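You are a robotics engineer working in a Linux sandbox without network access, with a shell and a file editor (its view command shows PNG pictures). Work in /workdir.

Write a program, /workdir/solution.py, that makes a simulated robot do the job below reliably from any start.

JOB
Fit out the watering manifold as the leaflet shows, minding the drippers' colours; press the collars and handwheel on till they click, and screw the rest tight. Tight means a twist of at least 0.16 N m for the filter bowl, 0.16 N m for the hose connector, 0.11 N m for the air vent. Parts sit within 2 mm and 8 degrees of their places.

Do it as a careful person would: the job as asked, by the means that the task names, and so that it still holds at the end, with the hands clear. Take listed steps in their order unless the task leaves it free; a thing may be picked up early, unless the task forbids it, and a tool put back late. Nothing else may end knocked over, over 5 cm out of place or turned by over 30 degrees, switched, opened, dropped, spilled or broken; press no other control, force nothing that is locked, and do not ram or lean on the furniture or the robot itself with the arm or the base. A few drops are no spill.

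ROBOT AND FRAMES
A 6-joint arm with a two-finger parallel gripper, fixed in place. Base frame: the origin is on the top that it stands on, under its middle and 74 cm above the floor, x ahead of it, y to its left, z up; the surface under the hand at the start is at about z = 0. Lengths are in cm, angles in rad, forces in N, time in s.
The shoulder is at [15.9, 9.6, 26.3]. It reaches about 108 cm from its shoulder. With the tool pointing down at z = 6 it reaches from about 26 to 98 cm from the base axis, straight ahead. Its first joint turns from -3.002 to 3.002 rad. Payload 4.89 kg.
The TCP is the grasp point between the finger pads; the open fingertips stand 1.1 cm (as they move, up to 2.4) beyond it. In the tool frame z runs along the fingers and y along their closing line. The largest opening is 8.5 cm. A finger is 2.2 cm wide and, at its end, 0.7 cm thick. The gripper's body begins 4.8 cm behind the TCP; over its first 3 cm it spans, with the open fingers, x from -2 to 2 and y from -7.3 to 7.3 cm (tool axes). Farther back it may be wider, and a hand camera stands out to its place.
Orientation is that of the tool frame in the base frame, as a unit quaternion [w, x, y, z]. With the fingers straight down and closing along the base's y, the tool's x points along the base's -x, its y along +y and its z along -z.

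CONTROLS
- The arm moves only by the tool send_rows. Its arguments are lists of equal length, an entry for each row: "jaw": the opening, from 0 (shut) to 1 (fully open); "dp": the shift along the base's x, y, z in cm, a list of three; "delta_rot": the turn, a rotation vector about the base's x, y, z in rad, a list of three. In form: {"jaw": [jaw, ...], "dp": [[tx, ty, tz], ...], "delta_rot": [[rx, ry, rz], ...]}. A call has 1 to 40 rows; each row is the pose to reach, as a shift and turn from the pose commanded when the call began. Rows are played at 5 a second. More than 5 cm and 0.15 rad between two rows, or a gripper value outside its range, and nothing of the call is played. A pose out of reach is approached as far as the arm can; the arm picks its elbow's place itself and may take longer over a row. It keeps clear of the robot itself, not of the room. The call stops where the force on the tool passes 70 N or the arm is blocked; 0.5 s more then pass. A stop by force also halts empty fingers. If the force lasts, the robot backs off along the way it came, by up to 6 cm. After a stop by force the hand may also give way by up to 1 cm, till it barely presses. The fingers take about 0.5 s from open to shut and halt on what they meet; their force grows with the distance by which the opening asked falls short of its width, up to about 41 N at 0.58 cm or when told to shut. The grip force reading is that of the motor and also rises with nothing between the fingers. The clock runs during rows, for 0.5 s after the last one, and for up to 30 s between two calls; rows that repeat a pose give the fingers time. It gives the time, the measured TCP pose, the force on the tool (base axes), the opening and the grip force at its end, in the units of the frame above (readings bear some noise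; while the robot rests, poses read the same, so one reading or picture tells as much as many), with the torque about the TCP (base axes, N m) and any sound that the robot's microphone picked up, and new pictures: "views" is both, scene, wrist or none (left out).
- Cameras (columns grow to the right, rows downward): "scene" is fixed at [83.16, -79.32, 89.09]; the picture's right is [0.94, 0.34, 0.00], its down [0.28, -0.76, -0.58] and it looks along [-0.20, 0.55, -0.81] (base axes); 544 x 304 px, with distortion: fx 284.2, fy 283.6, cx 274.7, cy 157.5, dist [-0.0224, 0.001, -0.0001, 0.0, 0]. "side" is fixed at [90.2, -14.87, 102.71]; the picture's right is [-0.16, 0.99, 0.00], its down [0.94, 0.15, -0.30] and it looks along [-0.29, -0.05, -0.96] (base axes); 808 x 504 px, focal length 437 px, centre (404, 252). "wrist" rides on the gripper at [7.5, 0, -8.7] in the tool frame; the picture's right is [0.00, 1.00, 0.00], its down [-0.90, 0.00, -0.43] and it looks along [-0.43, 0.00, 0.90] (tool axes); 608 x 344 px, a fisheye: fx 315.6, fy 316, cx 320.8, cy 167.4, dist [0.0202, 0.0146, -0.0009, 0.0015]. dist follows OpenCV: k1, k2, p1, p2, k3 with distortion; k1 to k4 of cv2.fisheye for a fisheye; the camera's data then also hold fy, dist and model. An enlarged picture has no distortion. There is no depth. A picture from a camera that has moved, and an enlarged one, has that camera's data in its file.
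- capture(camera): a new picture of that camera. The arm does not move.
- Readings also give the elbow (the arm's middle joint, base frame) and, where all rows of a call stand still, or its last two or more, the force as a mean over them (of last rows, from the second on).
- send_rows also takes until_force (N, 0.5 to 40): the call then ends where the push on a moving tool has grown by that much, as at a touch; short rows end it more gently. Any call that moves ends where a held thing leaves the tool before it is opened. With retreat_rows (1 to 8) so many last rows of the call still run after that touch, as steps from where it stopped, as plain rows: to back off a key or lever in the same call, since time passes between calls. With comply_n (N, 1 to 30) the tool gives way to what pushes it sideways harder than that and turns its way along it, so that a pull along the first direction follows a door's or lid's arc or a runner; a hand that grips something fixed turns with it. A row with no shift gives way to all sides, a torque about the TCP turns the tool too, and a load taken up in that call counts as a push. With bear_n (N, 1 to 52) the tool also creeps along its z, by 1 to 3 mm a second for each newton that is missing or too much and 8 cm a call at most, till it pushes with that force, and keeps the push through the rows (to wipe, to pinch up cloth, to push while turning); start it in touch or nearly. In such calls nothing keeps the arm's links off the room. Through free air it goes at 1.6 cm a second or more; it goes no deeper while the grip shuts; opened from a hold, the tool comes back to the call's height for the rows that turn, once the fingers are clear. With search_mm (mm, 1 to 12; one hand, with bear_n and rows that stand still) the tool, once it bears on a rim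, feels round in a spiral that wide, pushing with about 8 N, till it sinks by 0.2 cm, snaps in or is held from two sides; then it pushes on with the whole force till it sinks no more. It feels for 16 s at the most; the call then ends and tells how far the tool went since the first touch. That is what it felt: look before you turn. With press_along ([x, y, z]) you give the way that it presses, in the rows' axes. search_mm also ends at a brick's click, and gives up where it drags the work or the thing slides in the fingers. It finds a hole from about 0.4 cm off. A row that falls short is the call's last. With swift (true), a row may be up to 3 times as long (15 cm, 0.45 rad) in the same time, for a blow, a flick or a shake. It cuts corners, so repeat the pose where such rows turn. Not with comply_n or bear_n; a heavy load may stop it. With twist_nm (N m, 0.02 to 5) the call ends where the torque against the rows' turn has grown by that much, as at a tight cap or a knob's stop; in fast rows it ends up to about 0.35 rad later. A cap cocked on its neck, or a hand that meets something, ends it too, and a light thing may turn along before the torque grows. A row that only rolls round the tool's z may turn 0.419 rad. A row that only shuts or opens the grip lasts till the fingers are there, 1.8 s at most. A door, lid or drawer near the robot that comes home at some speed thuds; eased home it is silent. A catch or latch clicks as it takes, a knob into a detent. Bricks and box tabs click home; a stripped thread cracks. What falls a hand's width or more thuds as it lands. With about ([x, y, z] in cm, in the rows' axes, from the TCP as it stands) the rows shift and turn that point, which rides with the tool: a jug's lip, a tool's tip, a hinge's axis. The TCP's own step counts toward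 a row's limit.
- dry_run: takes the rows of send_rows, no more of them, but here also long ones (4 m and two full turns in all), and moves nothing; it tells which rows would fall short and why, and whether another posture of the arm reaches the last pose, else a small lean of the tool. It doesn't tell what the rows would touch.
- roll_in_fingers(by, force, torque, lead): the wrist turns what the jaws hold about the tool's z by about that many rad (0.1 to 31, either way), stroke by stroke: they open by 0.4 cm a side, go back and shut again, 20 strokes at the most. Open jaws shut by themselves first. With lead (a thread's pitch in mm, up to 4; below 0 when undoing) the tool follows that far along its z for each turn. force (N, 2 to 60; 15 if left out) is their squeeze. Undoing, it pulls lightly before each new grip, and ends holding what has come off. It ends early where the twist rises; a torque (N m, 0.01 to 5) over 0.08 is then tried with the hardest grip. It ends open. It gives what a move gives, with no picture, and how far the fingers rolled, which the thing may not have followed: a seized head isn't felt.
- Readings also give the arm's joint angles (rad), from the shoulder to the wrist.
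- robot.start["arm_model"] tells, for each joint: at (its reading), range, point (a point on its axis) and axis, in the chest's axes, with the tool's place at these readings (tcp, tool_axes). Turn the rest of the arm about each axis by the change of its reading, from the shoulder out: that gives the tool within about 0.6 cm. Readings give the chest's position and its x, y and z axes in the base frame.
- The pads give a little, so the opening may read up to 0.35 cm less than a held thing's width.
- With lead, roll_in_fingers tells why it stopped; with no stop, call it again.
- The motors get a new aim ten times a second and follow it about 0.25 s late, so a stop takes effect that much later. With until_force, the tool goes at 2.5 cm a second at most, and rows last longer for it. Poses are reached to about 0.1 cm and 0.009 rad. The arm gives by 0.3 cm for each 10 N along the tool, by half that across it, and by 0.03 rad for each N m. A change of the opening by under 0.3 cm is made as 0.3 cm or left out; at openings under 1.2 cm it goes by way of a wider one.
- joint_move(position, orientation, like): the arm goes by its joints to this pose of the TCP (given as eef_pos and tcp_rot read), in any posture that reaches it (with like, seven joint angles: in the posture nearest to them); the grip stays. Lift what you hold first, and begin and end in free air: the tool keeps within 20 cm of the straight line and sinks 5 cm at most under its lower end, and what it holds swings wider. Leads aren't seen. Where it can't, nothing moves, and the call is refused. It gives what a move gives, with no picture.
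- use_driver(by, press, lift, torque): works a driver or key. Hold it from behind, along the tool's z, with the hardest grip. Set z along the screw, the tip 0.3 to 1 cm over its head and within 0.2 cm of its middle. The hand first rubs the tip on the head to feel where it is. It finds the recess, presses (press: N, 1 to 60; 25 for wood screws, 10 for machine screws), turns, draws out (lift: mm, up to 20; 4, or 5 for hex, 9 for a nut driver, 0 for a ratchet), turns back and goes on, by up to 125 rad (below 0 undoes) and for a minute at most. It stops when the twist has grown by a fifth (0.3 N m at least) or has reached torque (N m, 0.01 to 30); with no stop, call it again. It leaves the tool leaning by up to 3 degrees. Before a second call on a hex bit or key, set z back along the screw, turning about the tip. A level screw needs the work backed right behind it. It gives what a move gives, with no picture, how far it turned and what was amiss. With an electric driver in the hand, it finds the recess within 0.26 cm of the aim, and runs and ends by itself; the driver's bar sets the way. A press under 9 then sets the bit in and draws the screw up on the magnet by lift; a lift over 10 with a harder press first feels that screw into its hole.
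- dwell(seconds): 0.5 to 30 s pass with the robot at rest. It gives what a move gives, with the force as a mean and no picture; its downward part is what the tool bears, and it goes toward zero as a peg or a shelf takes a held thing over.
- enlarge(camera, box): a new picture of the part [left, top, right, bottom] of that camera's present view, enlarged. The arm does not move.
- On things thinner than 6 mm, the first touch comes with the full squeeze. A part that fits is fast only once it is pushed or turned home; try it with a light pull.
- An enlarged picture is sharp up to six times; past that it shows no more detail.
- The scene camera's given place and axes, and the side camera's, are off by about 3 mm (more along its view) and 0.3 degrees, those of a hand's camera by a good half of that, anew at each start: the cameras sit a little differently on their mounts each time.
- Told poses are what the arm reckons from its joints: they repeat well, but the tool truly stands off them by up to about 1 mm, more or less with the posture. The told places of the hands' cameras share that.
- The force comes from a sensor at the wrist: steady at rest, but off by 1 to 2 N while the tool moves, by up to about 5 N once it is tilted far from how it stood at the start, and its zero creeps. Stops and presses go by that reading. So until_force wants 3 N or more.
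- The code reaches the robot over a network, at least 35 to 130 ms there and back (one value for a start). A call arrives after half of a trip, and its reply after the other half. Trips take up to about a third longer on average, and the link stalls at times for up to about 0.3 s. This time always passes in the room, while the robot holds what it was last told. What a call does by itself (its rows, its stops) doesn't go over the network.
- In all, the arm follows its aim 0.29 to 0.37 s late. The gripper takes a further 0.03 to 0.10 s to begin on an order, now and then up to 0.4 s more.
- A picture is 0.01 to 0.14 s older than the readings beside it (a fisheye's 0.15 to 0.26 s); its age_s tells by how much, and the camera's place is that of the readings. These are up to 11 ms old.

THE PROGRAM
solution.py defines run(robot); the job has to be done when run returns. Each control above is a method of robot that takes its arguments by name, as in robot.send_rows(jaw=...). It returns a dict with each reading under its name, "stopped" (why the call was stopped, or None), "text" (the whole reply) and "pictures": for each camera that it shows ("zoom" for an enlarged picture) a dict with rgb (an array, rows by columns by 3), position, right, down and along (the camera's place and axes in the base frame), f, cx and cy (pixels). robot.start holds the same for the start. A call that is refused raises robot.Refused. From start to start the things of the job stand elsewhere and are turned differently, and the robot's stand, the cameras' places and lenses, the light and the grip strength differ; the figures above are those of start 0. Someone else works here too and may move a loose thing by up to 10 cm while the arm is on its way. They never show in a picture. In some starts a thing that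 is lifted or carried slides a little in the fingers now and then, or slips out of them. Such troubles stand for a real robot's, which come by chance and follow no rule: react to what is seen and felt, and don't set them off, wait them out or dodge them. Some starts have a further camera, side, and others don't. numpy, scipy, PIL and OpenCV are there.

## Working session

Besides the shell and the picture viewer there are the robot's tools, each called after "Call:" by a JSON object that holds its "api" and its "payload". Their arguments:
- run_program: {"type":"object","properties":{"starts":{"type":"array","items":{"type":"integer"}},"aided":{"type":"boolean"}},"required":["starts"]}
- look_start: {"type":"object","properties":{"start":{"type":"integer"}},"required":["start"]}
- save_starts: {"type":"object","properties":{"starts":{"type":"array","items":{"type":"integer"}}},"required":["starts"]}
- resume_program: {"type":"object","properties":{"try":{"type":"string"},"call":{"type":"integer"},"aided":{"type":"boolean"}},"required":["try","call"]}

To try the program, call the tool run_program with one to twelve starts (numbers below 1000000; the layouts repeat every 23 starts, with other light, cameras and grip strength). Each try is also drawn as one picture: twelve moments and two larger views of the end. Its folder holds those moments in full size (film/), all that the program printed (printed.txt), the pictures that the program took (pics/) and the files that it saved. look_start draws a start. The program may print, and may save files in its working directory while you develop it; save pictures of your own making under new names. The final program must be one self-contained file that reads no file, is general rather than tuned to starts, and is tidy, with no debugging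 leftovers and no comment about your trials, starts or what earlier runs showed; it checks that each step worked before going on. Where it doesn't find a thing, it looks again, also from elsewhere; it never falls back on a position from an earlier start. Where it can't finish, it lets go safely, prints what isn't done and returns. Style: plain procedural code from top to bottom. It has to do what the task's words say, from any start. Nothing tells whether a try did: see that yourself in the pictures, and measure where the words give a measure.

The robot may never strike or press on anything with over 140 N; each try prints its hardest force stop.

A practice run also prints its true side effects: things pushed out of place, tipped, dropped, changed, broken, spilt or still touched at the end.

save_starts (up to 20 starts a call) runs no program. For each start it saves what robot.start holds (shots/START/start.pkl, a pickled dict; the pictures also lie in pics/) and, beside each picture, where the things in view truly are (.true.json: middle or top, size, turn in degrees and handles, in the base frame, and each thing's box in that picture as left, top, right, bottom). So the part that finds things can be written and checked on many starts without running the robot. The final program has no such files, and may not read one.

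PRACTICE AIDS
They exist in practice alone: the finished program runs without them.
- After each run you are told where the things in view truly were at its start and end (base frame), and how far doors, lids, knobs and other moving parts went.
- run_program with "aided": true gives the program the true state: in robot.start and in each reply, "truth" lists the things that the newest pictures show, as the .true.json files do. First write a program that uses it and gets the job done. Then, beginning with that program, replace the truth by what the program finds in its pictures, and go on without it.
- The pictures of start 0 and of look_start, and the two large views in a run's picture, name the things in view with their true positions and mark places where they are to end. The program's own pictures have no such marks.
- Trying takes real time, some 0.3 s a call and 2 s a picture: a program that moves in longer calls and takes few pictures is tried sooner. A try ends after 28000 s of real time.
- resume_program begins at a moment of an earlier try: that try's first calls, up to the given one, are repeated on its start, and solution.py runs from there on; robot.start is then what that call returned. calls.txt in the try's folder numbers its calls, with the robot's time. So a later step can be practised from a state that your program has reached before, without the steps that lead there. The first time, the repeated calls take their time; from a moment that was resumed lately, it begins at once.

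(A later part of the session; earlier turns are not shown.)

```bash
cd /workdir && ls -la . src && cat src/a_head.py
```

```text
.:
total 84
drwxr-xr-x  7 agent agent 4096 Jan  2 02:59 .
drwxr-xr-x 22 root  root  4096 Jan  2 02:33 ..
-rw-r--r--  1 agent agent 5423 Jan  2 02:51 ba.py
-rw-r--r--  1 agent agent 1770 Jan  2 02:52 ba1.py
-rw-r--r--  1 agent agent  975 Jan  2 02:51 ba2.py
-rw-r--r--  1 agent agent 1847 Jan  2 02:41 cam.py
-rw-r--r--  1 agent agent 1025 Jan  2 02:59 dev.py
-rw-r--r--  1 agent agent 1026 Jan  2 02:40 k0.py
-rw-r--r--  1 agent agent 4511 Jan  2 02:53 lib0.py
-rw-r--r--  1 agent agent  582 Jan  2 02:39 mont.py
-rw-r--r--  1 agent agent 1181 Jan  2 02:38 ov.py
drwxr-xr-x  2 agent agent 4096 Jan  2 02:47 pics
drwxr-xr-x 10 agent agent 4096 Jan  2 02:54 runs
drwxr-xr-x 25 agent agent 4096 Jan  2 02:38 shots
-rw-r--r--  1 agent agent 6184 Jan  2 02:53 solution.py
drwxr-xr-x  2 agent agent 4096 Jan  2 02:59 src
drwxr-xr-x  3 agent agent 4096 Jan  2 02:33 start0
-rw-r--r--  1 agent agent  397 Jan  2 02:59 t1.py

src:
total 32
drwxr-xr-x 2 agent agent  4096 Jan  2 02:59 .
drwxr-xr-x 7 agent agent  4096 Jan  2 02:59 ..
-rw-r--r-- 1 agent agent  3051 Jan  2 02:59 a_head.py
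-rw-r--r-- 1 agent agent 20430 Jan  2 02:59 b_vision.py
"""Fit out the watering manifold in the order that its leaflet shows.

Lengths are in cm, angles in rad, forces in N. A pose is a pair (rotation matrix, origin). Every
part is a solid of revolution, which is found by its colour and then measured by fitting its
outline to the edges in a picture of the hand's camera.
"""
from types import SimpleNamespace as Record

import cv2
import numpy as np

UP = np.array([0.0, 0.0, 1.0])
LEVEL = np.eye(3)

# ---------------------------------------------------------------------------------------------
# The kit

# Profiles as (radius, height) from the foot upward: the outside, then the bore.
SHAPES = {
    'dripper': ([(.45, 0), (.45, 1.0), (.85, 1.0), (.85, 1.27), (.62, 1.3), (.62, 2.92), (.46, 3.12),
                 (.24, 3.12), (.24, 3.52), (.34, 3.61), (.2, 4.22)], []),
    'collar': ([(1.41, 0), (1.41, 1.6)], [(1.1, 0), (1.1, 1.3), (.69, 1.3), (.69, 1.6)]),
    'hose connector': ([(1.39, 0), (1.39, 1.6), (.79, 1.7), (.79, 2.4), (.65, 2.42), (.65, 2.74),
                        (.79, 2.8), (.6, 4.0)], []),
    'air vent': ([(1.24, 0), (1.24, 2.4), (1.0, 2.8), (.4, 2.9), (.4, 3.3)], []),
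    'handwheel': ([(1.09, 0), (1.09, 1.4), (1.78, 1.4), (1.78, 2.3), (1.58, 2.5)], []),
    'filter seal': ([(1.88, 0), (1.88, .8)], [(1.24, 0), (1.24, .68), (1.36, .8)]),
    'filter screen': ([(1.19, 0), (1.19, .8), (1.15, .8), (1.15, 4.2), (1.19, 4.2), (1.19, 5.0)],
                      [(.74, 0), (.74, 4.88)]),
    'filter bowl': ([(2.57, 0), (2.57, 1.6), (2.38, 1.62), (2.38, 7.3), (2.0, 7.75)], []),
    'port': ([(1.04, 3.4), (1.04, 4.42), (.94, 4.58)], [(.5, 3.4), (.5, 4.48), (.61, 4.58)]),
    'inlet': ([(1.3, 3.0), (1.3, 3.7), (.9, 3.7), (.83, 5.0)], []),
    'valve': ([(1.29, 3.0), (1.29, 3.98), (1.21, 4.08), (.4, 4.1), (.4, 5.16), (.3, 5.26)], []),
    'head': ([(2.61, 3.0), (2.61, 3.45), (2.0, 3.5), (2.0, 4.65), (1.18, 4.7), (1.18, 5.25), (.7, 5.35),
              (.7, 6.6), (.55, 6.77)], []),
    'vent stub': ([(1.0, 3.3), (1.0, 3.75), (.62, 3.78), (.53, 4.85)], []),
}
# The corners of each profile that show as an edge.
RIMS = {
    'dripper': [2, 3, 4, 5, 6, 9, 10], 'collar': [0, 1, 2, 5], 'hose connector': [0, 1, 2, 6, 7],
    'air vent': [0, 1, 2, 3, 4], 'handwheel': [0, 2, 3, 4], 'filter seal': [0, 1, 2, 3, 4],
    'filter screen': [0, 1, 4, 5, 7], 'filter bowl': [0, 1, 2], 'port': [1, 2, 4], 'inlet': [1, 3],
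    'valve': [1, 4, 5], 'head': [1, 2, 3, 4, 5, 6, 7, 8], 'vent stub': [1, 3],
}

# The manifold's frame: x runs along its ports from MINT to OLIVE, y away from the labels.
PORTS = [(-10.5 + 4.2 * k, -3.4) for k in range(6)]
INLET, VALVE, HEAD, VENT = (-10.5, 4.0), (-4.6, 4.0), (2.8, 4.22), (10.5, 4.01)
FITTINGS = [('port', at) for at in PORTS] + [('inlet', INLET), ('valve', VALVE), ('head', HEAD),
                                             ('vent stub', VENT)]
BOARD = (13.45, 7.35, 1.1)                 # half length, half width and height of its base
LEAFLET = (21.0, 29.7, 0.52, 0.8)          # half width, length, lean and height of the lower edge
```

```bash
cd /workdir && cat src/b_vision.py
```

```text
# ---------------------------------------------------------------------------------------------
# Geometry

def turn(vector):
    return cv2.Rodrigues(np.asarray(vector, float))[0]


def turn_vector(rotation):
    return cv2.Rodrigues(rotation)[0].ravel()


def yawed(angle):
    return turn([0, 0, angle])


def unit(vectors):
    return vectors / (np.linalg.norm(vectors, axis=-1, keepdims=True) + 1e-12)


def wrap(angle):
    return (angle + np.pi) % (2 * np.pi) - np.pi


def to_world(pose, points):
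    return np.asarray(points, float) @ pose[0].T + pose[1]


def to_local(pose, points):
    return (np.asarray(points, float) - pose[1]) @ pose[0]


def compose(outer, inner):
    return outer[0] @ inner[0], to_world(outer, inner[1])


def relative(outer, pose):
    return outer[0].T @ pose[0], to_local(outer, pose[1])


def standing(xy, z=0.0, yaw=0.0):
    return yawed(yaw), np.array([xy[0], xy[1], z], float)


def lean_of(pose):
    """The angle between a pose's z axis and the vertical."""
    return np.arccos(np.clip(pose[0][2, 2], -1, 1))


def height_of(shape):
    return SHAPES[shape][0][-1][1]


def radius_of(shape):
    return max(r for r, _ in SHAPES[shape][0])


def tip_length(gap):
    """How far the fingertips stand beyond the TCP at this opening."""
    return np.sqrt(32.5 - (gap / 2 - 0.6) ** 2) - 3.28


def leaflet_points(across, up):
    """Points of the leaflet's face, in the frame under the middle of its lower edge."""
    across, up = np.broadcast_arrays(np.asarray(across, float), np.asarray(up, float))
    return np.stack([across, up * np.sin(LEAFLET[2]), LEAFLET[3] + up * np.cos(LEAFLET[2])], -1)


# ---------------------------------------------------------------------------------------------
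# Pictures

def make_view(picture, hand=None, gap=None):
    """A picture with its camera; hand and gap are given where the camera rides on the hand."""
    axes = np.array([picture['right'], picture['down'], picture['along']], float).T
    left, _, right = np.linalg.svd(axes)
    tone = cv2.GaussianBlur(100 * np.log(picture['rgb'].astype(np.float32) + 25), (0, 0), 0.7)
    dx, dy = (cv2.Sobel(tone, -1, a, b, scale=0.125) for a, b in ((1, 0), (0, 1)))
    return Record(pose=(left @ right, np.array(picture['position'], float)), rgb=picture['rgb'], tone=tone,
                  slopes=np.dstack([(dx * dx).sum(2), (dx * dy).sum(2), (dy * dy).sum(2)]),
                  focal=np.array([picture['f'], picture.get('fy', picture['f'])]),
                  centre=np.array([picture['cx'], picture['cy']]) - 0.5,
                  dist=np.array(picture.get('dist', np.zeros(5)), float),
                  fisheye=picture.get('model') == 'fisheye', hand=hand, gap=gap, size=picture['rgb'].shape[1::-1])


def project(view, points):
    local = to_local(view.pose, points)
    flat = local[..., :2] / np.maximum(local[..., 2:], 1e-3)
    r, k = np.linalg.norm(flat, axis=-1, keepdims=True) + 1e-12, view.dist
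    if view.fisheye:
        a = np.arctan(r)
        flat = flat / r * a * (1 + a ** 2 * (k[0] + a ** 2 * (k[1] + a ** 2 * (k[2] + a ** 2 * k[3]))))
    else:
        r = np.minimum(r, 1.5)
        flat = flat * (1 + r ** 2 * (k[0] + r ** 2 * k[1]))
    return np.clip(flat * view.focal + view.centre, -3000, 3000)


def rays(view, pixels):
    flat = ((np.asarray(pixels, float) - view.centre) / view.focal).reshape(-1, 1, 2)
    undistort = cv2.fisheye.undistortPoints if view.fisheye else cv2.undistortPoints
    flat = undistort(flat, np.eye(3), view.dist).reshape(-1, 2)
    return unit(np.c_[flat, np.ones(len(flat))] @ view.pose[0].T)


def on_plane(view, pixels, z):
    """Where the rays through these pixels come down to the height z."""
    along = rays(view, pixels)
    return view.pose[1] + along * ((z - view.pose[1][2]) / np.minimum(along[:, 2:], -0.05))


def pixels_per_cm(view, point):
    return view.focal[0] / np.linalg.norm(point - view.pose[1])


def sample(image, pixels):
    """The image's values at a two-dimensional array of pixels."""
    return cv2.remap(image, pixels.astype(np.float32), None, cv2.INTER_LINEAR, borderMode=cv2.BORDER_REPLICATE)


def behind_box(eye, points, low, high):
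    """Which points have the box low..high between them and the eye."""
    way = points - eye
    way = np.where(np.abs(way) < 1e-9, 1e-9, way)
    a, b = (np.array(low) - eye) / way, (np.array(high) - eye) / way
    enter, leave = np.minimum(a, b).max(-1), np.maximum(a, b).min(-1)
    return (enter < leave) & (enter < 1) & (leave > 0)


def in_sight(view, points):
    """Which points are inside the picture and not behind the fingers."""
    pixels = project(view, points)
    seen = ((pixels > 3) & (pixels < np.array(view.size) - 4)).all(-1)
    if view.hand is not None:
        eye, local = to_local(view.hand, view.pose[1]), to_local(view.hand, points)
        inner, tip = view.gap / 2, tip_length(view.gap)
        for mirror in ([1, 1, 1], [1, -1, 1]):
            for low, high in (((-1.1, inner - .03, tip - 4), (1.1, inner + .75, tip)),
                              ((-.8, inner + .5, tip - 4), (.8, inner + 1.45, tip - .6)),
                              ((-2, inner - .1, -9), (2, inner + 3.2, tip - 3.9))):
                seen &= ~behind_box(eye * mirror, local * mirror, low, high)
    return seen


# ---------------------------------------------------------------------------------------------
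# Outlines and fitting them

def outline(shape, eye):
    """Points and tangents on a solid's rims and flanks, for an eye given in its own frame."""
    outside, bore = SHAPES[shape]
    points, tangents = [], []
    for r, z in np.array(outside + bore)[RIMS[shape]]:
        a = np.linspace(0, 2 * np.pi, int(10 + 22 * r), endpoint=False)
        points.append(np.c_[r * np.cos(a), r * np.sin(a), np.full(len(a), z)])
        tangents.append(np.c_[-np.sin(a), np.cos(a), 0 * a])
    for (r0, z0), (r1, z1) in zip(outside, outside[1:]):
        if z1 - z0 < 0.35:
            continue
        graze = (r0 + (eye[2] - z0) * (r1 - r0) / (z1 - z0)) / (np.hypot(eye[0], eye[1]) + 1e-6)
        for side in (1, -1) if abs(graze) < 0.9 else ():
            a = np.arctan2(eye[1], eye[0]) + side * np.arccos(graze)
            ends = np.array([[r * np.cos(a), r * np.sin(a), z] for r, z in ((r0, z0), (r1, z1))])
            line, along = line_points(*ends, 0.3)
            points.append(line)
            tangents.append(along)
    return np.vstack(points), np.vstack(tangents)


def line_points(start, end, step):
    count = max(1, int(np.linalg.norm(end - start) / step))
    points = start + (np.arange(count)[:, None] + 0.5) / count * (end - start)
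    return points, np.tile(unit(end - start), (count, 1))


def polygon_points(corners, step):
    corners = np.array(corners, float)
    sides = [line_points(a, b, step) for a, b in zip(corners, np.roll(corners, -1, 0))]
    return np.vstack([s[0] for s in sides]), np.vstack([s[1] for s in sides])


def behind_solid(shape, eye, points):
    """Which points a solid hides from the eye; all are given in the solid's frame."""
    outside, bore = (np.array(p, float).reshape(-1, 2) for p in SHAPES[shape])
    way = unit(eye - points)
    middle = np.array([0, 0, outside[[0, -1], 1].mean()])
    bulk = np.linalg.norm(outside - [0, middle[2]], axis=1).max()
    ahead = ((middle - points) * way).sum(1)
    near = (np.linalg.norm(points + way * ahead[:, None] - middle, axis=1) < bulk) & (ahead > -bulk)
    first = np.maximum(ahead[near] - bulk, 0.05)
    steps = first[:, None] + (ahead[near] + bulk - first)[:, None] * np.linspace(0, 1, 40) ** 1.5
    path = points[near, None] + way[near, None] * steps[..., None]
    r, z = np.hypot(path[..., 0], path[..., 1]), path[..., 2]
    inside = r < np.interp(z, outside[:, 1] + 1e-6 * np.arange(len(outside)), outside[:, 0], 0, 0) - 0.01
    if len(bore):
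        inside &= r > np.interp(z, bore[:, 1] + 1e-6 * np.arange(len(bore)), bore[:, 0]) + 0.01
    near[near] = inside.any(1)
    return near


def visible_edges(view, pose, model):
    """The points and tangents of a model's edges that this view shows, in the base frame.

    A model has solids and screens, as (shape, pose in the model), and may have straight lines.
    Screens only hide what lies behind them."""
    eye = to_local(pose, view.pose[1])
    pieces = [model.lines] if model.lines else []
    for shape, place in model.solids:
        points, tangents = outline(shape, to_local(place, eye))
        pieces.append((to_world(place, points), tangents @ place[0].T))
    points, tangents = (np.vstack(column) for column in zip(*pieces))
    seen = in_sight(view, to_world(pose, points))
    for shape, place in model.solids + model.screens:
        seen[seen] = ~behind_solid(shape, to_local(place, eye), to_local(place, points[seen]))
    return to_world(pose, points[seen]), tangents[seen] @ pose[0].T


def make_model(solids=(), screens=(), lines=None):
    return Record(solids=list(solids), screens=list(screens), lines=lines)


def picture_normals(view, points, tangents):
    pixels = project(view, points)
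    along = unit(project(view, points + 0.01 * tangents) - pixels)
    return pixels, along, along[:, ::-1] * [-1, 1]


def edge_strength(view, pixels, normals):
    """How clearly the picture has an edge across these normals, from -1 to 1."""
    xx, xy, yy = np.moveaxis(sample(view.slopes, pixels), -1, 0)
    across = np.maximum(xx * normals[:, 0] ** 2 + 2 * xy * normals.prod(1) + yy * normals[:, 1] ** 2, 0)
    across, along = np.sqrt(across), np.sqrt(np.maximum(xx + yy - across, 0))
    return (across - along) / (across + along + 9)


def edge_offsets(view, points, tangents, reach):
    """For each outline point: how many pixels off the picture's edge is, how clear that edge is,
    and how a shift of the point moves it across the edge."""
    pixels, along, normals = picture_normals(view, points, tangents)
    steps = np.arange(-reach - 1, reach + 1.01, 0.5)
    across = pixels[:, None] + normals[:, None] * steps[:, None]
    tone = sum(sample(view.tone, across + k * along[:, None]) for k in (-1, 0, 1)) / 3
    slope = np.linalg.norm(tone[:, 2:] - tone[:, :-2], axis=2)
    before, here, after, steps = slope[:, :-2], slope[:, 1:-1], slope[:, 2:], steps[2:-2]
    merit = np.sqrt(here) * (here >= after) * (here > before) * np.exp(-0.5 * (steps / (0.6 * reach)) ** 2)
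    best = np.arange(len(points)), merit.argmax(1)
    bend = np.minimum(before[best] - 2 * here[best] + after[best], -1e-6)
    offsets = steps[best[1]] + np.clip(0.25 * (before[best] - after[best]) / bend, -0.5, 0.5)
    clarity = np.clip((here[best] - 2) / 8, 0, 1) * (merit[best] > 0)
    gains = np.stack([((project(view, points + 0.01 * e) - pixels) * normals).sum(1) / 0.01 for e in LEVEL], 1)
    return offsets, clarity, gains


def nudged(pose, step, pivot=(0, 0, 0)):
    """The pose after a shift and a turn about a pivot, all given in its own frame."""
    rotation = turn(step[3:])
    return compose(pose, (rotation, step[:3] + pivot - rotation @ pivot))


def slide(view, pose, model, spans, pivot=(0, 0, 0)):
    """The pose on a grid of shifts and turns (spans, in its own frame) that lies best on edges."""
    points, tangents = visible_edges(view, pose, model)
    if len(points) < 8:
        return pose
    keep = slice(None, None, 1 + len(points) // 250)
    normals = picture_normals(view, points[keep], tangents[keep])[2]
    arms = to_local(pose, points[keep]) - pivot
    pitch = 1.6 / pixels_per_cm(view, points.mean(0))
    pitches = [pitch] * 3 + [pitch / np.linalg.norm(arms, axis=1).mean()] * 3
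    axes = [np.linspace(-s, s, 2 * min(int(np.ceil(s / p)), 12) + 1) for s, p in zip(spans, pitches)]
    steps = np.stack(np.meshgrid(*axes), -1).reshape(-1, 6)
    moved = arms + pivot + steps[:, None, :3] + np.cross(steps[:, None, 3:], arms)
    score = edge_strength(view, project(view, to_world(pose, moved)), normals).mean(1)
    return nudged(pose, steps[score.argmax()], pivot)


def fit(view, pose, model, slack, reaches=(3, 2, 1.5, 1.5), pivot=(0, 0, 0)):
    """Fit a model's pose to the picture's edges; slack is how free each shift and turn is.

    Gives the pose and the share of the visible outline that then lies on an edge."""
    stiffness, total = np.diag(1 / np.maximum(slack, 1e-5) ** 2), np.zeros(6)
    for reach in reaches:
        points, tangents = visible_edges(view, pose, model)
        if len(points) < 15:
            return pose, 0.0
        offsets, clarity, gains = edge_offsets(view, points, tangents, reach)
        gains = gains @ pose[0]
        gains = np.c_[gains, np.cross(to_local(pose, points) - pivot, gains)]
        step = np.zeros(6)
        for _ in range(3):
            weights = clarity / (1 + ((offsets - gains @ step) / (0.35 * reach)) ** 2)
            step = np.linalg.solve(gains.T @ (gains * weights[:, None]) + stiffness,
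                                   gains.T @ (weights * offsets) - stiffness @ total)
        pose, total = nudged(pose, step, pivot), total + step
    pixels, _, normals = picture_normals(view, points, tangents)
    crisp = edge_strength(view, (pixels + normals * offsets[:, None])[None], normals)[0] > 0.12
    return pose, float(np.mean(crisp * np.exp(-0.5 * ((offsets - gains @ step) / 0.7) ** 2)))


def remount(view, mount):
    """Correct a view of the hand's camera for how that camera really sits on the hand."""
    rotation, origin = view.hand
    view.pose = (turn(rotation @ mount[3:]) @ view.pose[0], view.pose[1] + rotation @ mount[:3])


def calibrate(views, pose, model):
    """Fit the manifold's pose and the mounting error of the hand's camera to several views at once."""
    stiffness = np.diag(1 / np.array([1, 1, .03, 1e-4, 1e-4, .1, .15, .15, .15, .003, .003, .003]) ** 2)
    total = np.zeros(12)
    for reach in (5, 4, 3, 2, 1.5, 1.5, 1.5):
        rows = []
        for view in views:
            points, tangents = visible_edges(view, pose, model)
            offsets, clarity, gains = edge_offsets(view, points, tangents, reach)
            rows.append(np.c_[gains @ pose[0], np.cross(points - pose[1], gains) @ pose[0], -gains @ view.hand[0],
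                              -np.cross(points - view.pose[1], gains) @ view.hand[0], offsets, clarity])
        rows = np.vstack(rows)
        gains, offsets, clarity, step = rows[:, :12], rows[:, 12], rows[:, 13], np.zeros(12)
        for _ in range(4):
            weights = 0.3 * clarity / (1 + ((offsets - gains @ step) / (0.35 * reach)) ** 2)
            step = np.linalg.solve(gains.T @ (gains * weights[:, None]) + stiffness,
                                   gains.T @ (weights * offsets) - stiffness @ total)
        pose, total = nudged(pose, step[:6]), total + step
        for view in views:
            remount(view, step[6:])
    return pose, total[6:]


# ---------------------------------------------------------------------------------------------
# Finding the manifold and the leaflet

def tones(view):
    """Brightness and warmth (red against blue) of each pixel."""
    tone = view.tone / 100
    return tone.mean(2), tone[..., 0] - tone[..., 2]


def sweep(view, image, points, xs, ys, yaws):
    """The image's mean over a group of points, for each place and yaw of the thing that has them.
    xs and ys are in steps of 1 cm. Points that are out of sight count as the image's mean."""
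    points = np.array(points, float)
    pad = int(np.linalg.norm(points[:, :2], axis=1).max()) + 2
    grid = np.stack(np.meshgrid(np.arange(xs[0] - pad, xs[-1] + pad + 1, 0.5),
                                np.arange(ys[0] - pad, ys[-1] + pad + 1, 0.5), indexing='ij'), -1)
    total = np.zeros((len(yaws), len(xs), len(ys)), np.float32)
    for z in np.unique(points[:, 2]):
        plane = np.dstack([grid, np.full(grid.shape[:2], z)])
        layer = np.where(in_sight(view, plane), sample(image, project(view, plane)), image.mean())
        for k, yaw in enumerate(yaws):
            for i, j in np.rint(2 * ((points[points[:, 2] == z] @ yawed(yaw).T)[:, :2] + pad)).astype(int):
                total[k] += layer[i:i + 2 * len(xs):2, j:j + 2 * len(ys):2]
    return total / len(points)


def best_places(score, xs, ys, yaws, count):
    """The poses at the highest separate peaks of a sweep's score."""
    for _ in range(count):
        k, i, j = np.unravel_index(score.argmax(), score.shape)
        yield standing((xs[i], ys[j]), yaw=yaws[k])
        score[np.abs(wrap(yaws - yaws[k])) < 0.4, max(i - 4, 0):i + 5, max(j - 4, 0):j + 5] = -np.inf


def manifold_model(fitted=(), with_board=False):
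    """The manifold's edges, with the parts fitted so far as (shape, pose on the manifold)."""
    x, y, z = BOARD
    lines = polygon_points([(-x, -y, z), (x, -y, z), (x, y, z), (-x, y, z)], 0.4) if with_board else None
    return make_model([(shape, standing(at)) for shape, at in FITTINGS] + list(fitted), lines=lines)


def spot_manifold(view, middle, span, fitted=()):
    """Search a square of the table for the manifold: a pale board with dark pipes on wood."""
    xs, ys = (np.arange(-span, span + 1.0) + round(m) for m in middle[:2])
    yaws = np.radians(np.arange(-180, 180, 5))
    bright, warm = tones(view)
    wood = wood_tone(view) / 100
    brass = np.clip(warm - (wood[0] - wood[2]), 0, 0.6)
    grey = np.clip(1 - warm / (wood[0] - wood[2]), 0, 0.8) - brass
    along = np.arange(-12, 12.1, 2)
    board = [(x, y, 1.1) for x in along for y in (-6.4, 0.3) if y < 0 or x < 9]
    pipes = [(x, y, 3.3) for x in along[1:-1] for y in (-3.4, 4.0) if y < 0 or abs(x - VALVE[0]) > 2]
    pipes += [(10.5, y, 3.3) for y in (-1.5, 0.3, 2)]
    around = polygon_points([(-15.3, -9.2, 0), (15.3, -9.2, 0), (15.3, 9.2, 0), (-15.3, 9.2, 0)], 3)[0]

    def mean(image, points):
        return sweep(view, image, points, xs, ys, yaws)
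    score = (mean(grey, board + pipes) - mean(grey, around) + 0.4 * mean(brass, [VALVE + (4.0,)])
             + 0.6 * np.clip(mean(bright, board) - mean(bright, pipes), -0.5, 0.5))
    found = [fit_manifold(view, pose, fitted) for pose in best_places(score, xs, ys, yaws, 3)]
    return max(found, key=lambda f: f[1])


def fit_manifold(view, pose, fitted=()):
    """Fit the manifold from a pose that may be about a centimetre off."""
    model = manifold_model(fitted, with_board=True)
    pose = slide(view, pose, model, (1.0, 1.0, 0, 0, 0, 0.06))
    return fit(view, pose, model, (1, 1, 0.03, 0, 0, 0.1))


def spot_leaflet(view, manifold):
    """Search behind the manifold for the leaflet: a white sheet with two dark drawings at its foot."""
    middle = to_world(manifold, (0, 20, 0))
    xs, ys = (np.arange(-22, 23.0) + round(m) for m in middle[:2])
    yaws = np.arctan2(manifold[0][1, 0], manifold[0][0, 0]) + np.radians(np.arange(-50, 51, 2.5))
    bright, warm = tones(view)
    wood = wood_tone(view) / 100
    white = np.clip(1 - warm / (wood[0] - wood[2]), 0, 0.7) + np.clip(bright - wood.mean(), -0.6, 0.3)
    rungs, columns = np.array([0.7, 5, 10, 15, 20]), np.arange(-20, 21, 4)
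    sheet = np.vstack([leaflet_points(columns, 0.7), leaflet_points(columns, 20)]
                      + [leaflet_points(x, rungs) for x in (-20.2, 20.2)])
    dark = np.vstack([leaflet_points(x, (2.5, 5)) for x in (9, 12, 15, 18)] + [leaflet_points((-3, 0, 2), 4)])
    beside = np.vstack([leaflet_points(x, rungs) for x in (-22.5, 22.5)] + [[(x, -1.5, 0) for x in columns]])

    def mean(points):
        return sweep(view, white, points, xs, ys, yaws)
    half, length = LEAFLET[:2]
    model = make_model(lines=polygon_points(leaflet_points((-half, half, half, -half), (0, 0, length, length)), 0.7))
    found = []
    for pose in best_places(mean(sheet) - 0.6 * mean(beside) - 0.4 * mean(dark), xs, ys, yaws, 2):
        pose = slide(view, pose, model, (1.5, 1.5, 0, 0, 0, 0.05))
        found.append(fit(view, pose, model, (1, 1, 0.1, 0.003, 0, 0.1)))
    return max(found, key=lambda f: f[1])


def wood_tone(view):
    """The tone of the table's wood in this picture: the commonest light brown."""
    tone = view.tone[::3, ::3].reshape(-1, 3)
    warmth, redness, bright = tone[:, 0] - tone[:, 2], tone[:, 0] - tone[:, 1], tone.mean(1)
    brown = (warmth > 8) & (warmth < 60) & (redness > 0.15 * warmth) & (redness < 0.8 * warmth) & (bright > 450)
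    if brown.sum() < 200:
        return np.array([525.0, 516.0, 503.0])
    brown &= bright >= np.percentile(bright[brown], 30)
    return np.median(tone[brown], 0)
```

```bash
cd /workdir && cat lib0.py dev.py && cat solution.py | head -150
```

```text
import numpy as np, cv2, pickle
from scipy.spatial.transform import Rotation as Ro
np.set_printoptions(precision=3,suppress=True,linewidth=200)
S={}
def rot(v): return Ro.from_rotvec(v).as_matrix()
def rvec(R): return Ro.from_matrix(R).as_rotvec()
def down(h,tilt=0.0):
    return rot([0,0,h])@rot([0,-tilt,0])@np.diag([-1.,1,-1])
def take(r):
    S['r']=r;S['p']=np.array(r['eef_pos'],float);w,x,y,z=r['tcp_rot'];S['R']=Ro.from_quat([x,y,z,w]).as_matrix();S['q']=np.array(r['joint angles']);return r
def init(robot):
    S['robot']=robot;take(robot.start);S['jaw']=1.0
def go(p,R=None,jaw=None,step=4.5,hold=0,**kw):
    robot=S['robot'];R=S['R'] if R is None else R
    if jaw is not None:S['jaw']=jaw
    d=np.array(p)-S['p'];v=rvec(R@S['R'].T)
    n=int(max(1,np.ceil(np.linalg.norm(d)/step),np.ceil(np.linalg.norm(v)/0.14)))
    t=list(np.arange(1,n+1)/n)+[1.0]*hold
    return take(robot.send_rows(jaw=[S['jaw']]*len(t),dp=[(d*k).tolist() for k in t],delta_rot=[(v*k).tolist() for k in t],**kw))
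def dry(poses):
    return S['robot'].dry_run(jaw=[S['jaw']]*len(poses),dp=[(np.array(p)-S['p']).tolist() for p,R in poses],delta_rot=[rvec(R@S['R'].T).tolist() for p,R in poses])
def quat(R):
    x,y,z,w=Ro.from_matrix(R).as_quat();return [w,x,y,z]
JP=np.array([[6,0,26.3],[6,13.8,26.3],[6,.7,68.8],[6,.7,108.0],[6,13.4,108.0],[16,23.4,108.0]])
JA=np.array([[0,0,1.],[0,1,0],[0,1,0],[0,-1,0],[-1,0,0],[0,1,0]])
def fk(q):
    R=np.eye(3);t=np.zeros(3)
    for a,p,v in zip(JA,JP,q):
        Rj=rot(a*v);t=t+R@(p-Rj@p);R=R@Rj
    return R@np.array([16,37.6,108.0])+t,R@np.array([[-1.,0,0],[0,0,1],[0,1,0]])
def q6(q7): return np.delete(np.array(q7),2)
def q7(q): return np.insert(np.array(q),2,0).tolist()
def jm(q):
    p,R=fk(q)
    try:
        r=take(S['robot'].joint_move(position=p.tolist(),orientation=quat(R),like=q7(q)));print('JM',np.round(q,2),p,'->',r['joint angles'],r['time_s'],r['stopped'])
    except S['robot'].Refused as e: print('refused',np.round(q,2),e)
def wrap(a): return (a+np.pi)%(2*np.pi)-np.pi
def ik(p,R,sg):
    W=np.array(p)-24.2*R[:,2]-[6,0,26.3];r=np.hypot(W[0],W[1])
    q1=np.arctan2(W[1],W[0])-np.arcsin(13.4/r);A=rot([0,0,-q1]);W=A@W;z=A@R[:,2]
    q5=sg*np.arccos(z[1]);ph=np.arctan2(-z[0]*sg,-z[2]*sg)
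    x=W[0]-10*np.cos(ph);h=W[2]+10*np.sin(ph);d=np.hypot(x,h)
    q3=np.arccos((d*d-42.5**2-39.2**2)/(2*42.5*39.2));q2=np.arctan2(x,h)-np.arctan2(39.2*np.sin(q3),42.5+39.2*np.cos(q3))
    q4=wrap(q2+q3-ph-1.8)+1.8
    M=(rot([0,ph,0])@rot([-q5,0,0])).T@A@R@np.array([[-1.,0,0],[0,0,1],[0,1,0]]).T
    return np.array([q1,q2,q3,q4,q5,np.arctan2(M[0,2],M[0,0])])
def shoot(): 
    return S['robot'].capture(camera='wrist')['pictures']['wrist']
def project(c,P):
    P=np.asarray(P,float);q=(P-c['position'])@np.array([c['right'],c['down'],c['along']]).T
    z=np.maximum(q[...,2],1e-3);x=q[...,0]/z;y=q[...,1]/z
    m=c.get('model')
    if m=='fisheye':
        k=c['dist'];r=np.hypot(x,y)+1e-12;t=np.arctan(r);t2=t*t
        s=t*(1+t2*(k[0]+t2*(k[1]+t2*(k[2]+t2*k[3]))))/r;x=x*s;y=y*s
    elif 'dist' in c:
        k=c['dist'];r2=x*x+y*y;s=1+r2*(k[0]+r2*(k[1]+r2*k[4]))
        x,y=x*s+2*k[2]*x*y+k[3]*(r2+2*x*x),y*s+k[2]*(r2+2*y*y)+2*k[3]*x*y
    return np.stack([c['f']*x+c['cx'],c.get('fy',c['f'])*y+c['cy']],-1)
def zoom(name,c,P,hw):
    u=project(c,P);H,W=c['rgb'].shape[:2];hh=hw*H/W
    b=[max(0,u[0]-hw),max(0,u[1]-hh),min(W,u[0]+hw),min(H,u[1]+hh)]
    try: return S['robot'].enlarge(camera=name,box=[int(v) for v in b])['pictures']['zoom']
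    except S['robot'].Refused as e: print('zoom refused',b,e)
def show(tag,r=None):
    r=r or S['r'];ex={k:v for k,v in r.items() if k not in('text','pictures','time_s','eef_pos','tcp_rot','wrist_force','moment','finger_gap','gripper_force','joint angles','elbow','chest position','chest axes','truth',"joints allow a turn about the tool's z of") and v is not None}
    print(tag,r['time_s'],r['eef_pos'],'F',r['wrist_force'],'M',r['moment'],'gap',r['finger_gap'],r['gripper_force'],ex)
def fine(p,R=None,jaw=None):
    go(p,R,jaw,hold=1)
    for k in range(3):
        if np.linalg.norm(S['p']-p)<.03: break
        go(p,R,hold=1)
def rel(d,n=1,hold=0,jaw=None,**kw):
    if jaw is not None:S['jaw']=jaw
    t=list(np.arange(1,n+1)/n)+[1.0]*hold
    return take(S['robot'].send_rows(jaw=[S['jaw']]*len(t),dp=[(np.array(d)*k).tolist() for k in t],delta_rot=[[0,0,0]]*len(t),**kw))
def tip(g): return 1.1+np.sqrt(32.5-(g/2-.6)**2)-4.38
def hand(hw=75,z=2.):
    c=shoot();return zoom('wrist',c,S['p']+S['R'][:,2]*z,hw)
import glob,json,pickle,time,os,sys
import numpy as np,cv2
np.set_printoptions(precision=3,suppress=True,linewidth=200)
exec(''.join(open(f).read() for f in sorted(glob.glob('/workdir/src/[a-y]_*.py'))))
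import cam as _cam
things,start=_cam.things,_cam.start
CT=np.array([[0,1,0],[-.9022,0,-.4313],[-.4313,0,.9022]])
def wview(f,gap=8.5):
    c=_cam.load(f);W=np.array([c['right'],c['down'],c['along']]).T;R=W@CT
    return make_view(c,(R,c['position']-R@[7.5,0,-8.7]),gap)
def draw(im,view,pose,model,col=(255,0,255),k=1):
    for p in project(view,visible_edges(view,pose,model)[0]): cv2.circle(im,(int((p[0]+.5)*k*8-4),int((p[1]+.5)*k*8-4)),5,col,-1,cv2.LINE_AA,3)
def tile(ims,cols,out='/workdir/pics/m.png',size=None):
    if size: ims=[cv2.resize(i,size,interpolation=cv2.INTER_AREA) for i in ims]
    ims=list(ims)
    while len(ims)%cols: ims.append(ims[0]*0)
    cv2.imwrite(out,np.vstack([np.hstack(ims[i:i+cols]) for i in range(0,len(ims),cols)]))
def yaw_of(p): return np.degrees(np.arctan2(p[0][1,0],p[0][0,0]))
import numpy as np, cv2, pickle
from scipy.spatial.transform import Rotation as Ro
np.set_printoptions(precision=3,suppress=True,linewidth=200)
S={}
def rot(v): return Ro.from_rotvec(v).as_matrix()
def rvec(R): return Ro.from_matrix(R).as_rotvec()
def down(h,tilt=0.0):
    return rot([0,0,h])@rot([0,-tilt,0])@np.diag([-1.,1,-1])
def take(r):
    S['r']=r;S['p']=np.array(r['eef_pos'],float);w,x,y,z=r['tcp_rot'];S['R']=Ro.from_quat([x,y,z,w]).as_matrix();S['q']=np.array(r['joint angles']);return r
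def init(robot):
    S['robot']=robot;take(robot.start);S['jaw']=1.0
def go(p,R=None,jaw=None,step=4.5,hold=0,**kw):
    robot=S['robot'];R=S['R'] if R is None else R
    if jaw is not None:S['jaw']=jaw
    d=np.array(p)-S['p'];v=rvec(R@S['R'].T)
    n=int(max(1,np.ceil(np.linalg.norm(d)/step),np.ceil(np.linalg.norm(v)/0.14)))
    t=list(np.arange(1,n+1)/n)+[1.0]*hold
    return take(robot.send_rows(jaw=[S['jaw']]*len(t),dp=[(d*k).tolist() for k in t],delta_rot=[(v*k).tolist() for k in t],**kw))
def dry(poses):
    return S['robot'].dry_run(jaw=[S['jaw']]*len(poses),dp=[(np.array(p)-S['p']).tolist() for p,R in poses],delta_rot=[rvec(R@S['R'].T).tolist() for p,R in poses])
def quat(R):
    x,y,z,w=Ro.from_matrix(R).as_quat();return [w,x,y,z]
JP=np.array([[6,0,26.3],[6,13.8,26.3],[6,.7,68.8],[6,.7,108.0],[6,13.4,108.0],[16,23.4,108.0]])
JA=np.array([[0,0,1.],[0,1,0],[0,1,0],[0,-1,0],[-1,0,0],[0,1,0]])
def fk(q):
    R=np.eye(3);t=np.zeros(3)
    for a,p,v in zip(JA,JP,q):
        Rj=rot(a*v);t=t+R@(p-Rj@p);R=R@Rj
    return R@np.array([16,37.6,108.0])+t,R@np.array([[-1.,0,0],[0,0,1],[0,1,0]])
def q6(q7): return np.delete(np.array(q7),2)
def q7(q): return np.insert(np.array(q),2,0).tolist()
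def jm(q):
    p,R=fk(q)
    try:
        r=take(S['robot'].joint_move(position=p.tolist(),orientation=quat(R),like=q7(q)));print('JM',np.round(q,2),p,'->',r['joint angles'],r['time_s'],r['stopped'])
    except S['robot'].Refused as e: print('refused',np.round(q,2),e)
def wrap(a): return (a+np.pi)%(2*np.pi)-np.pi
def ik(p,R,sg):
    W=np.array(p)-24.2*R[:,2]-[6,0,26.3];r=np.hypot(W[0],W[1])
    q1=np.arctan2(W[1],W[0])-np.arcsin(13.4/r);A=rot([0,0,-q1]);W=A@W;z=A@R[:,2]
    q5=sg*np.arccos(z[1]);ph=np.arctan2(-z[0]*sg,-z[2]*sg)
    x=W[0]-10*np.cos(ph);h=W[2]+10*np.sin(ph);d=np.hypot(x,h)
    q3=np.arccos((d*d-42.5**2-39.2**2)/(2*42.5*39.2));q2=np.arctan2(x,h)-np.arctan2(39.2*np.sin(q3),42.5+39.2*np.cos(q3))
    q4=wrap(q2+q3-ph-1.8)+1.8
    M=(rot([0,ph,0])@rot([-q5,0,0])).T@A@R@np.array([[-1.,0,0],[0,0,1],[0,1,0]]).T
    return np.array([q1,q2,q3,q4,q5,np.arctan2(M[0,2],M[0,0])])
def shoot(): 
    return S['robot'].capture(camera='wrist')['pictures']['wrist']
def project(c,P):
    P=np.asarray(P,float);q=(P-c['position'])@np.array([c['right'],c['down'],c['along']]).T
    z=np.maximum(q[...,2],1e-3);x=q[...,0]/z;y=q[...,1]/z
    m=c.get('model')
    if m=='fisheye':
        k=c['dist'];r=np.hypot(x,y)+1e-12;t=np.arctan(r);t2=t*t
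        s=t*(1+t2*(k[0]+t2*(k[1]+t2*(k[2]+t2*k[3]))))/r;x=x*s;y=y*s
    elif 'dist' in c:
        k=c['dist'];r2=x*x+y*y;s=1+r2*(k[0]+r2*(k[1]+r2*k[4]))
        x,y=x*s+2*k[2]*x*y+k[3]*(r2+2*x*x),y*s+k[2]*(r2+2*y*y)+2*k[3]*x*y
    return np.stack([c['f']*x+c['cx'],c.get('fy',c['f'])*y+c['cy']],-1)
def zoom(name,c,P,hw):
    u=project(c,P);H,W=c['rgb'].shape[:2];hh=hw*H/W
    b=[max(0,u[0]-hw),max(0,u[1]-hh),min(W,u[0]+hw),min(H,u[1]+hh)]
    try: return S['robot'].enlarge(camera=name,box=[int(v) for v in b])['pictures']['zoom']
    except S['robot'].Refused as e: print('zoom refused',b,e)
def show(tag,r=None):
    r=r or S['r'];ex={k:v for k,v in r.items() if k not in('text','pictures','time_s','eef_pos','tcp_rot','wrist_force','moment','finger_gap','gripper_force','joint angles','elbow','chest position','chest axes','truth',"joints allow a turn about the tool's z of") and v is not None}
    print(tag,r['time_s'],r['eef_pos'],'F',r['wrist_force'],'M',r['moment'],'gap',r['finger_gap'],r['gripper_force'],ex)
def fine(p,R=None,jaw=None):
    go(p,R,jaw,hold=1)
    for k in range(3):
        if np.linalg.norm(S['p']-p)<.03: break
        go(p,R,hold=1)
def rel(d,n=1,hold=0,jaw=None,**kw):
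    if jaw is not None:S['jaw']=jaw
    t=list(np.arange(1,n+1)/n)+[1.0]*hold
    return take(S['robot'].send_rows(jaw=[S['jaw']]*len(t),dp=[(np.array(d)*k).tolist() for k in t],delta_rot=[[0,0,0]]*len(t),**kw))
def tip(g): return 1.1+np.sqrt(32.5-(g/2-.6)**2)-4.38
def hand(hw=75,z=2.):
    c=shoot();return zoom('wrist',c,S['p']+S['R'][:,2]*z,hw)
def run(robot):
    init(robot);sc=robot.start['pictures']['scene']
    a=np.radians(-38.6);c=np.array([68.599,-35.021]);A=np.array([[np.cos(a),np.sin(a)],[-np.sin(a),np.cos(a)]])
    L=lambda x,y,z:np.r_[c+np.array([x,y])@A,z]
    go([58,-45,12],down(0.23))
    for g in (8.5,5,2.8,1.2,0):
        go([58,-45,4],down(0.23),jaw=g/8.5,hold=3)
        if g in(8.5,2.8): zoom('scene',sc,S['p']+[0,0,5],45)
        rel([0,0,-3.2],16,until_force=4);show(f'touch {g} {tip(g):.2f}');rel([0,0,2]);
    go([58,-45,12],down(1.8),jaw=2.8/8.5);go([58,-45,4],hold=2);zoom('scene',sc,S['p']+[0,0,6],55)
    go([58,-45,14],down(0))
    go([51.85,-.43,12],down(a),jaw=2.6/8.5);fine([51.85,-.43,2.05+2.42],down(a));show('at dripper')
    rel([0,0,0],hold=4,jaw=0);show('gripped')
    rel([0,0,1.5],6,hold=2);show('lifted');go([51.85,-.43,13]);hand()
    go(L(-10.5,0,13),down(a));fine(L(-10.5,0,5+1.45+2.42),down(a));hand()
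    for k in range(9): rel([0,0,-.25],2,hold=1,until_force=15);show('ins')
    rel([0,0,0],hold=3,jaw=2.6/8.5);show('open');rel([0,0,6],3);hand(z=6)
    go([51.13,-12.05,13],jaw=4.5/8.5);fine([51.13,-12.05,.4+2.36],down(a));rel([0,0,0],hold=4,jaw=0);show('collar')
    go([51.13,-12.05,14]);hand()
    go(L(-10.5,0,14),down(a));fine(L(-10.5,0,8.2+2.76),down(a));hand()
    rel([0,0,-3],10,hold=1,until_force=6);show('on')
    for k in range(14):
        rel([0,0,-.25],2,hold=1);show('press')
        if S['r']['wrist_force'][2]>45: break
    hand()
    rel([0,0,1.2],3);rel([0,0,0],hold=3,jaw=4/8.5);show('open');rel([0,0,6],3);hand(z=7)
    go(L(-15.5,3.5,10),jaw=0);go(L(-15.5,3.5,2.7));rel(np.r_[A[0]*2,0],10,until_force=12);show('push');rel(np.r_[-A[0]*2,4],3)
```

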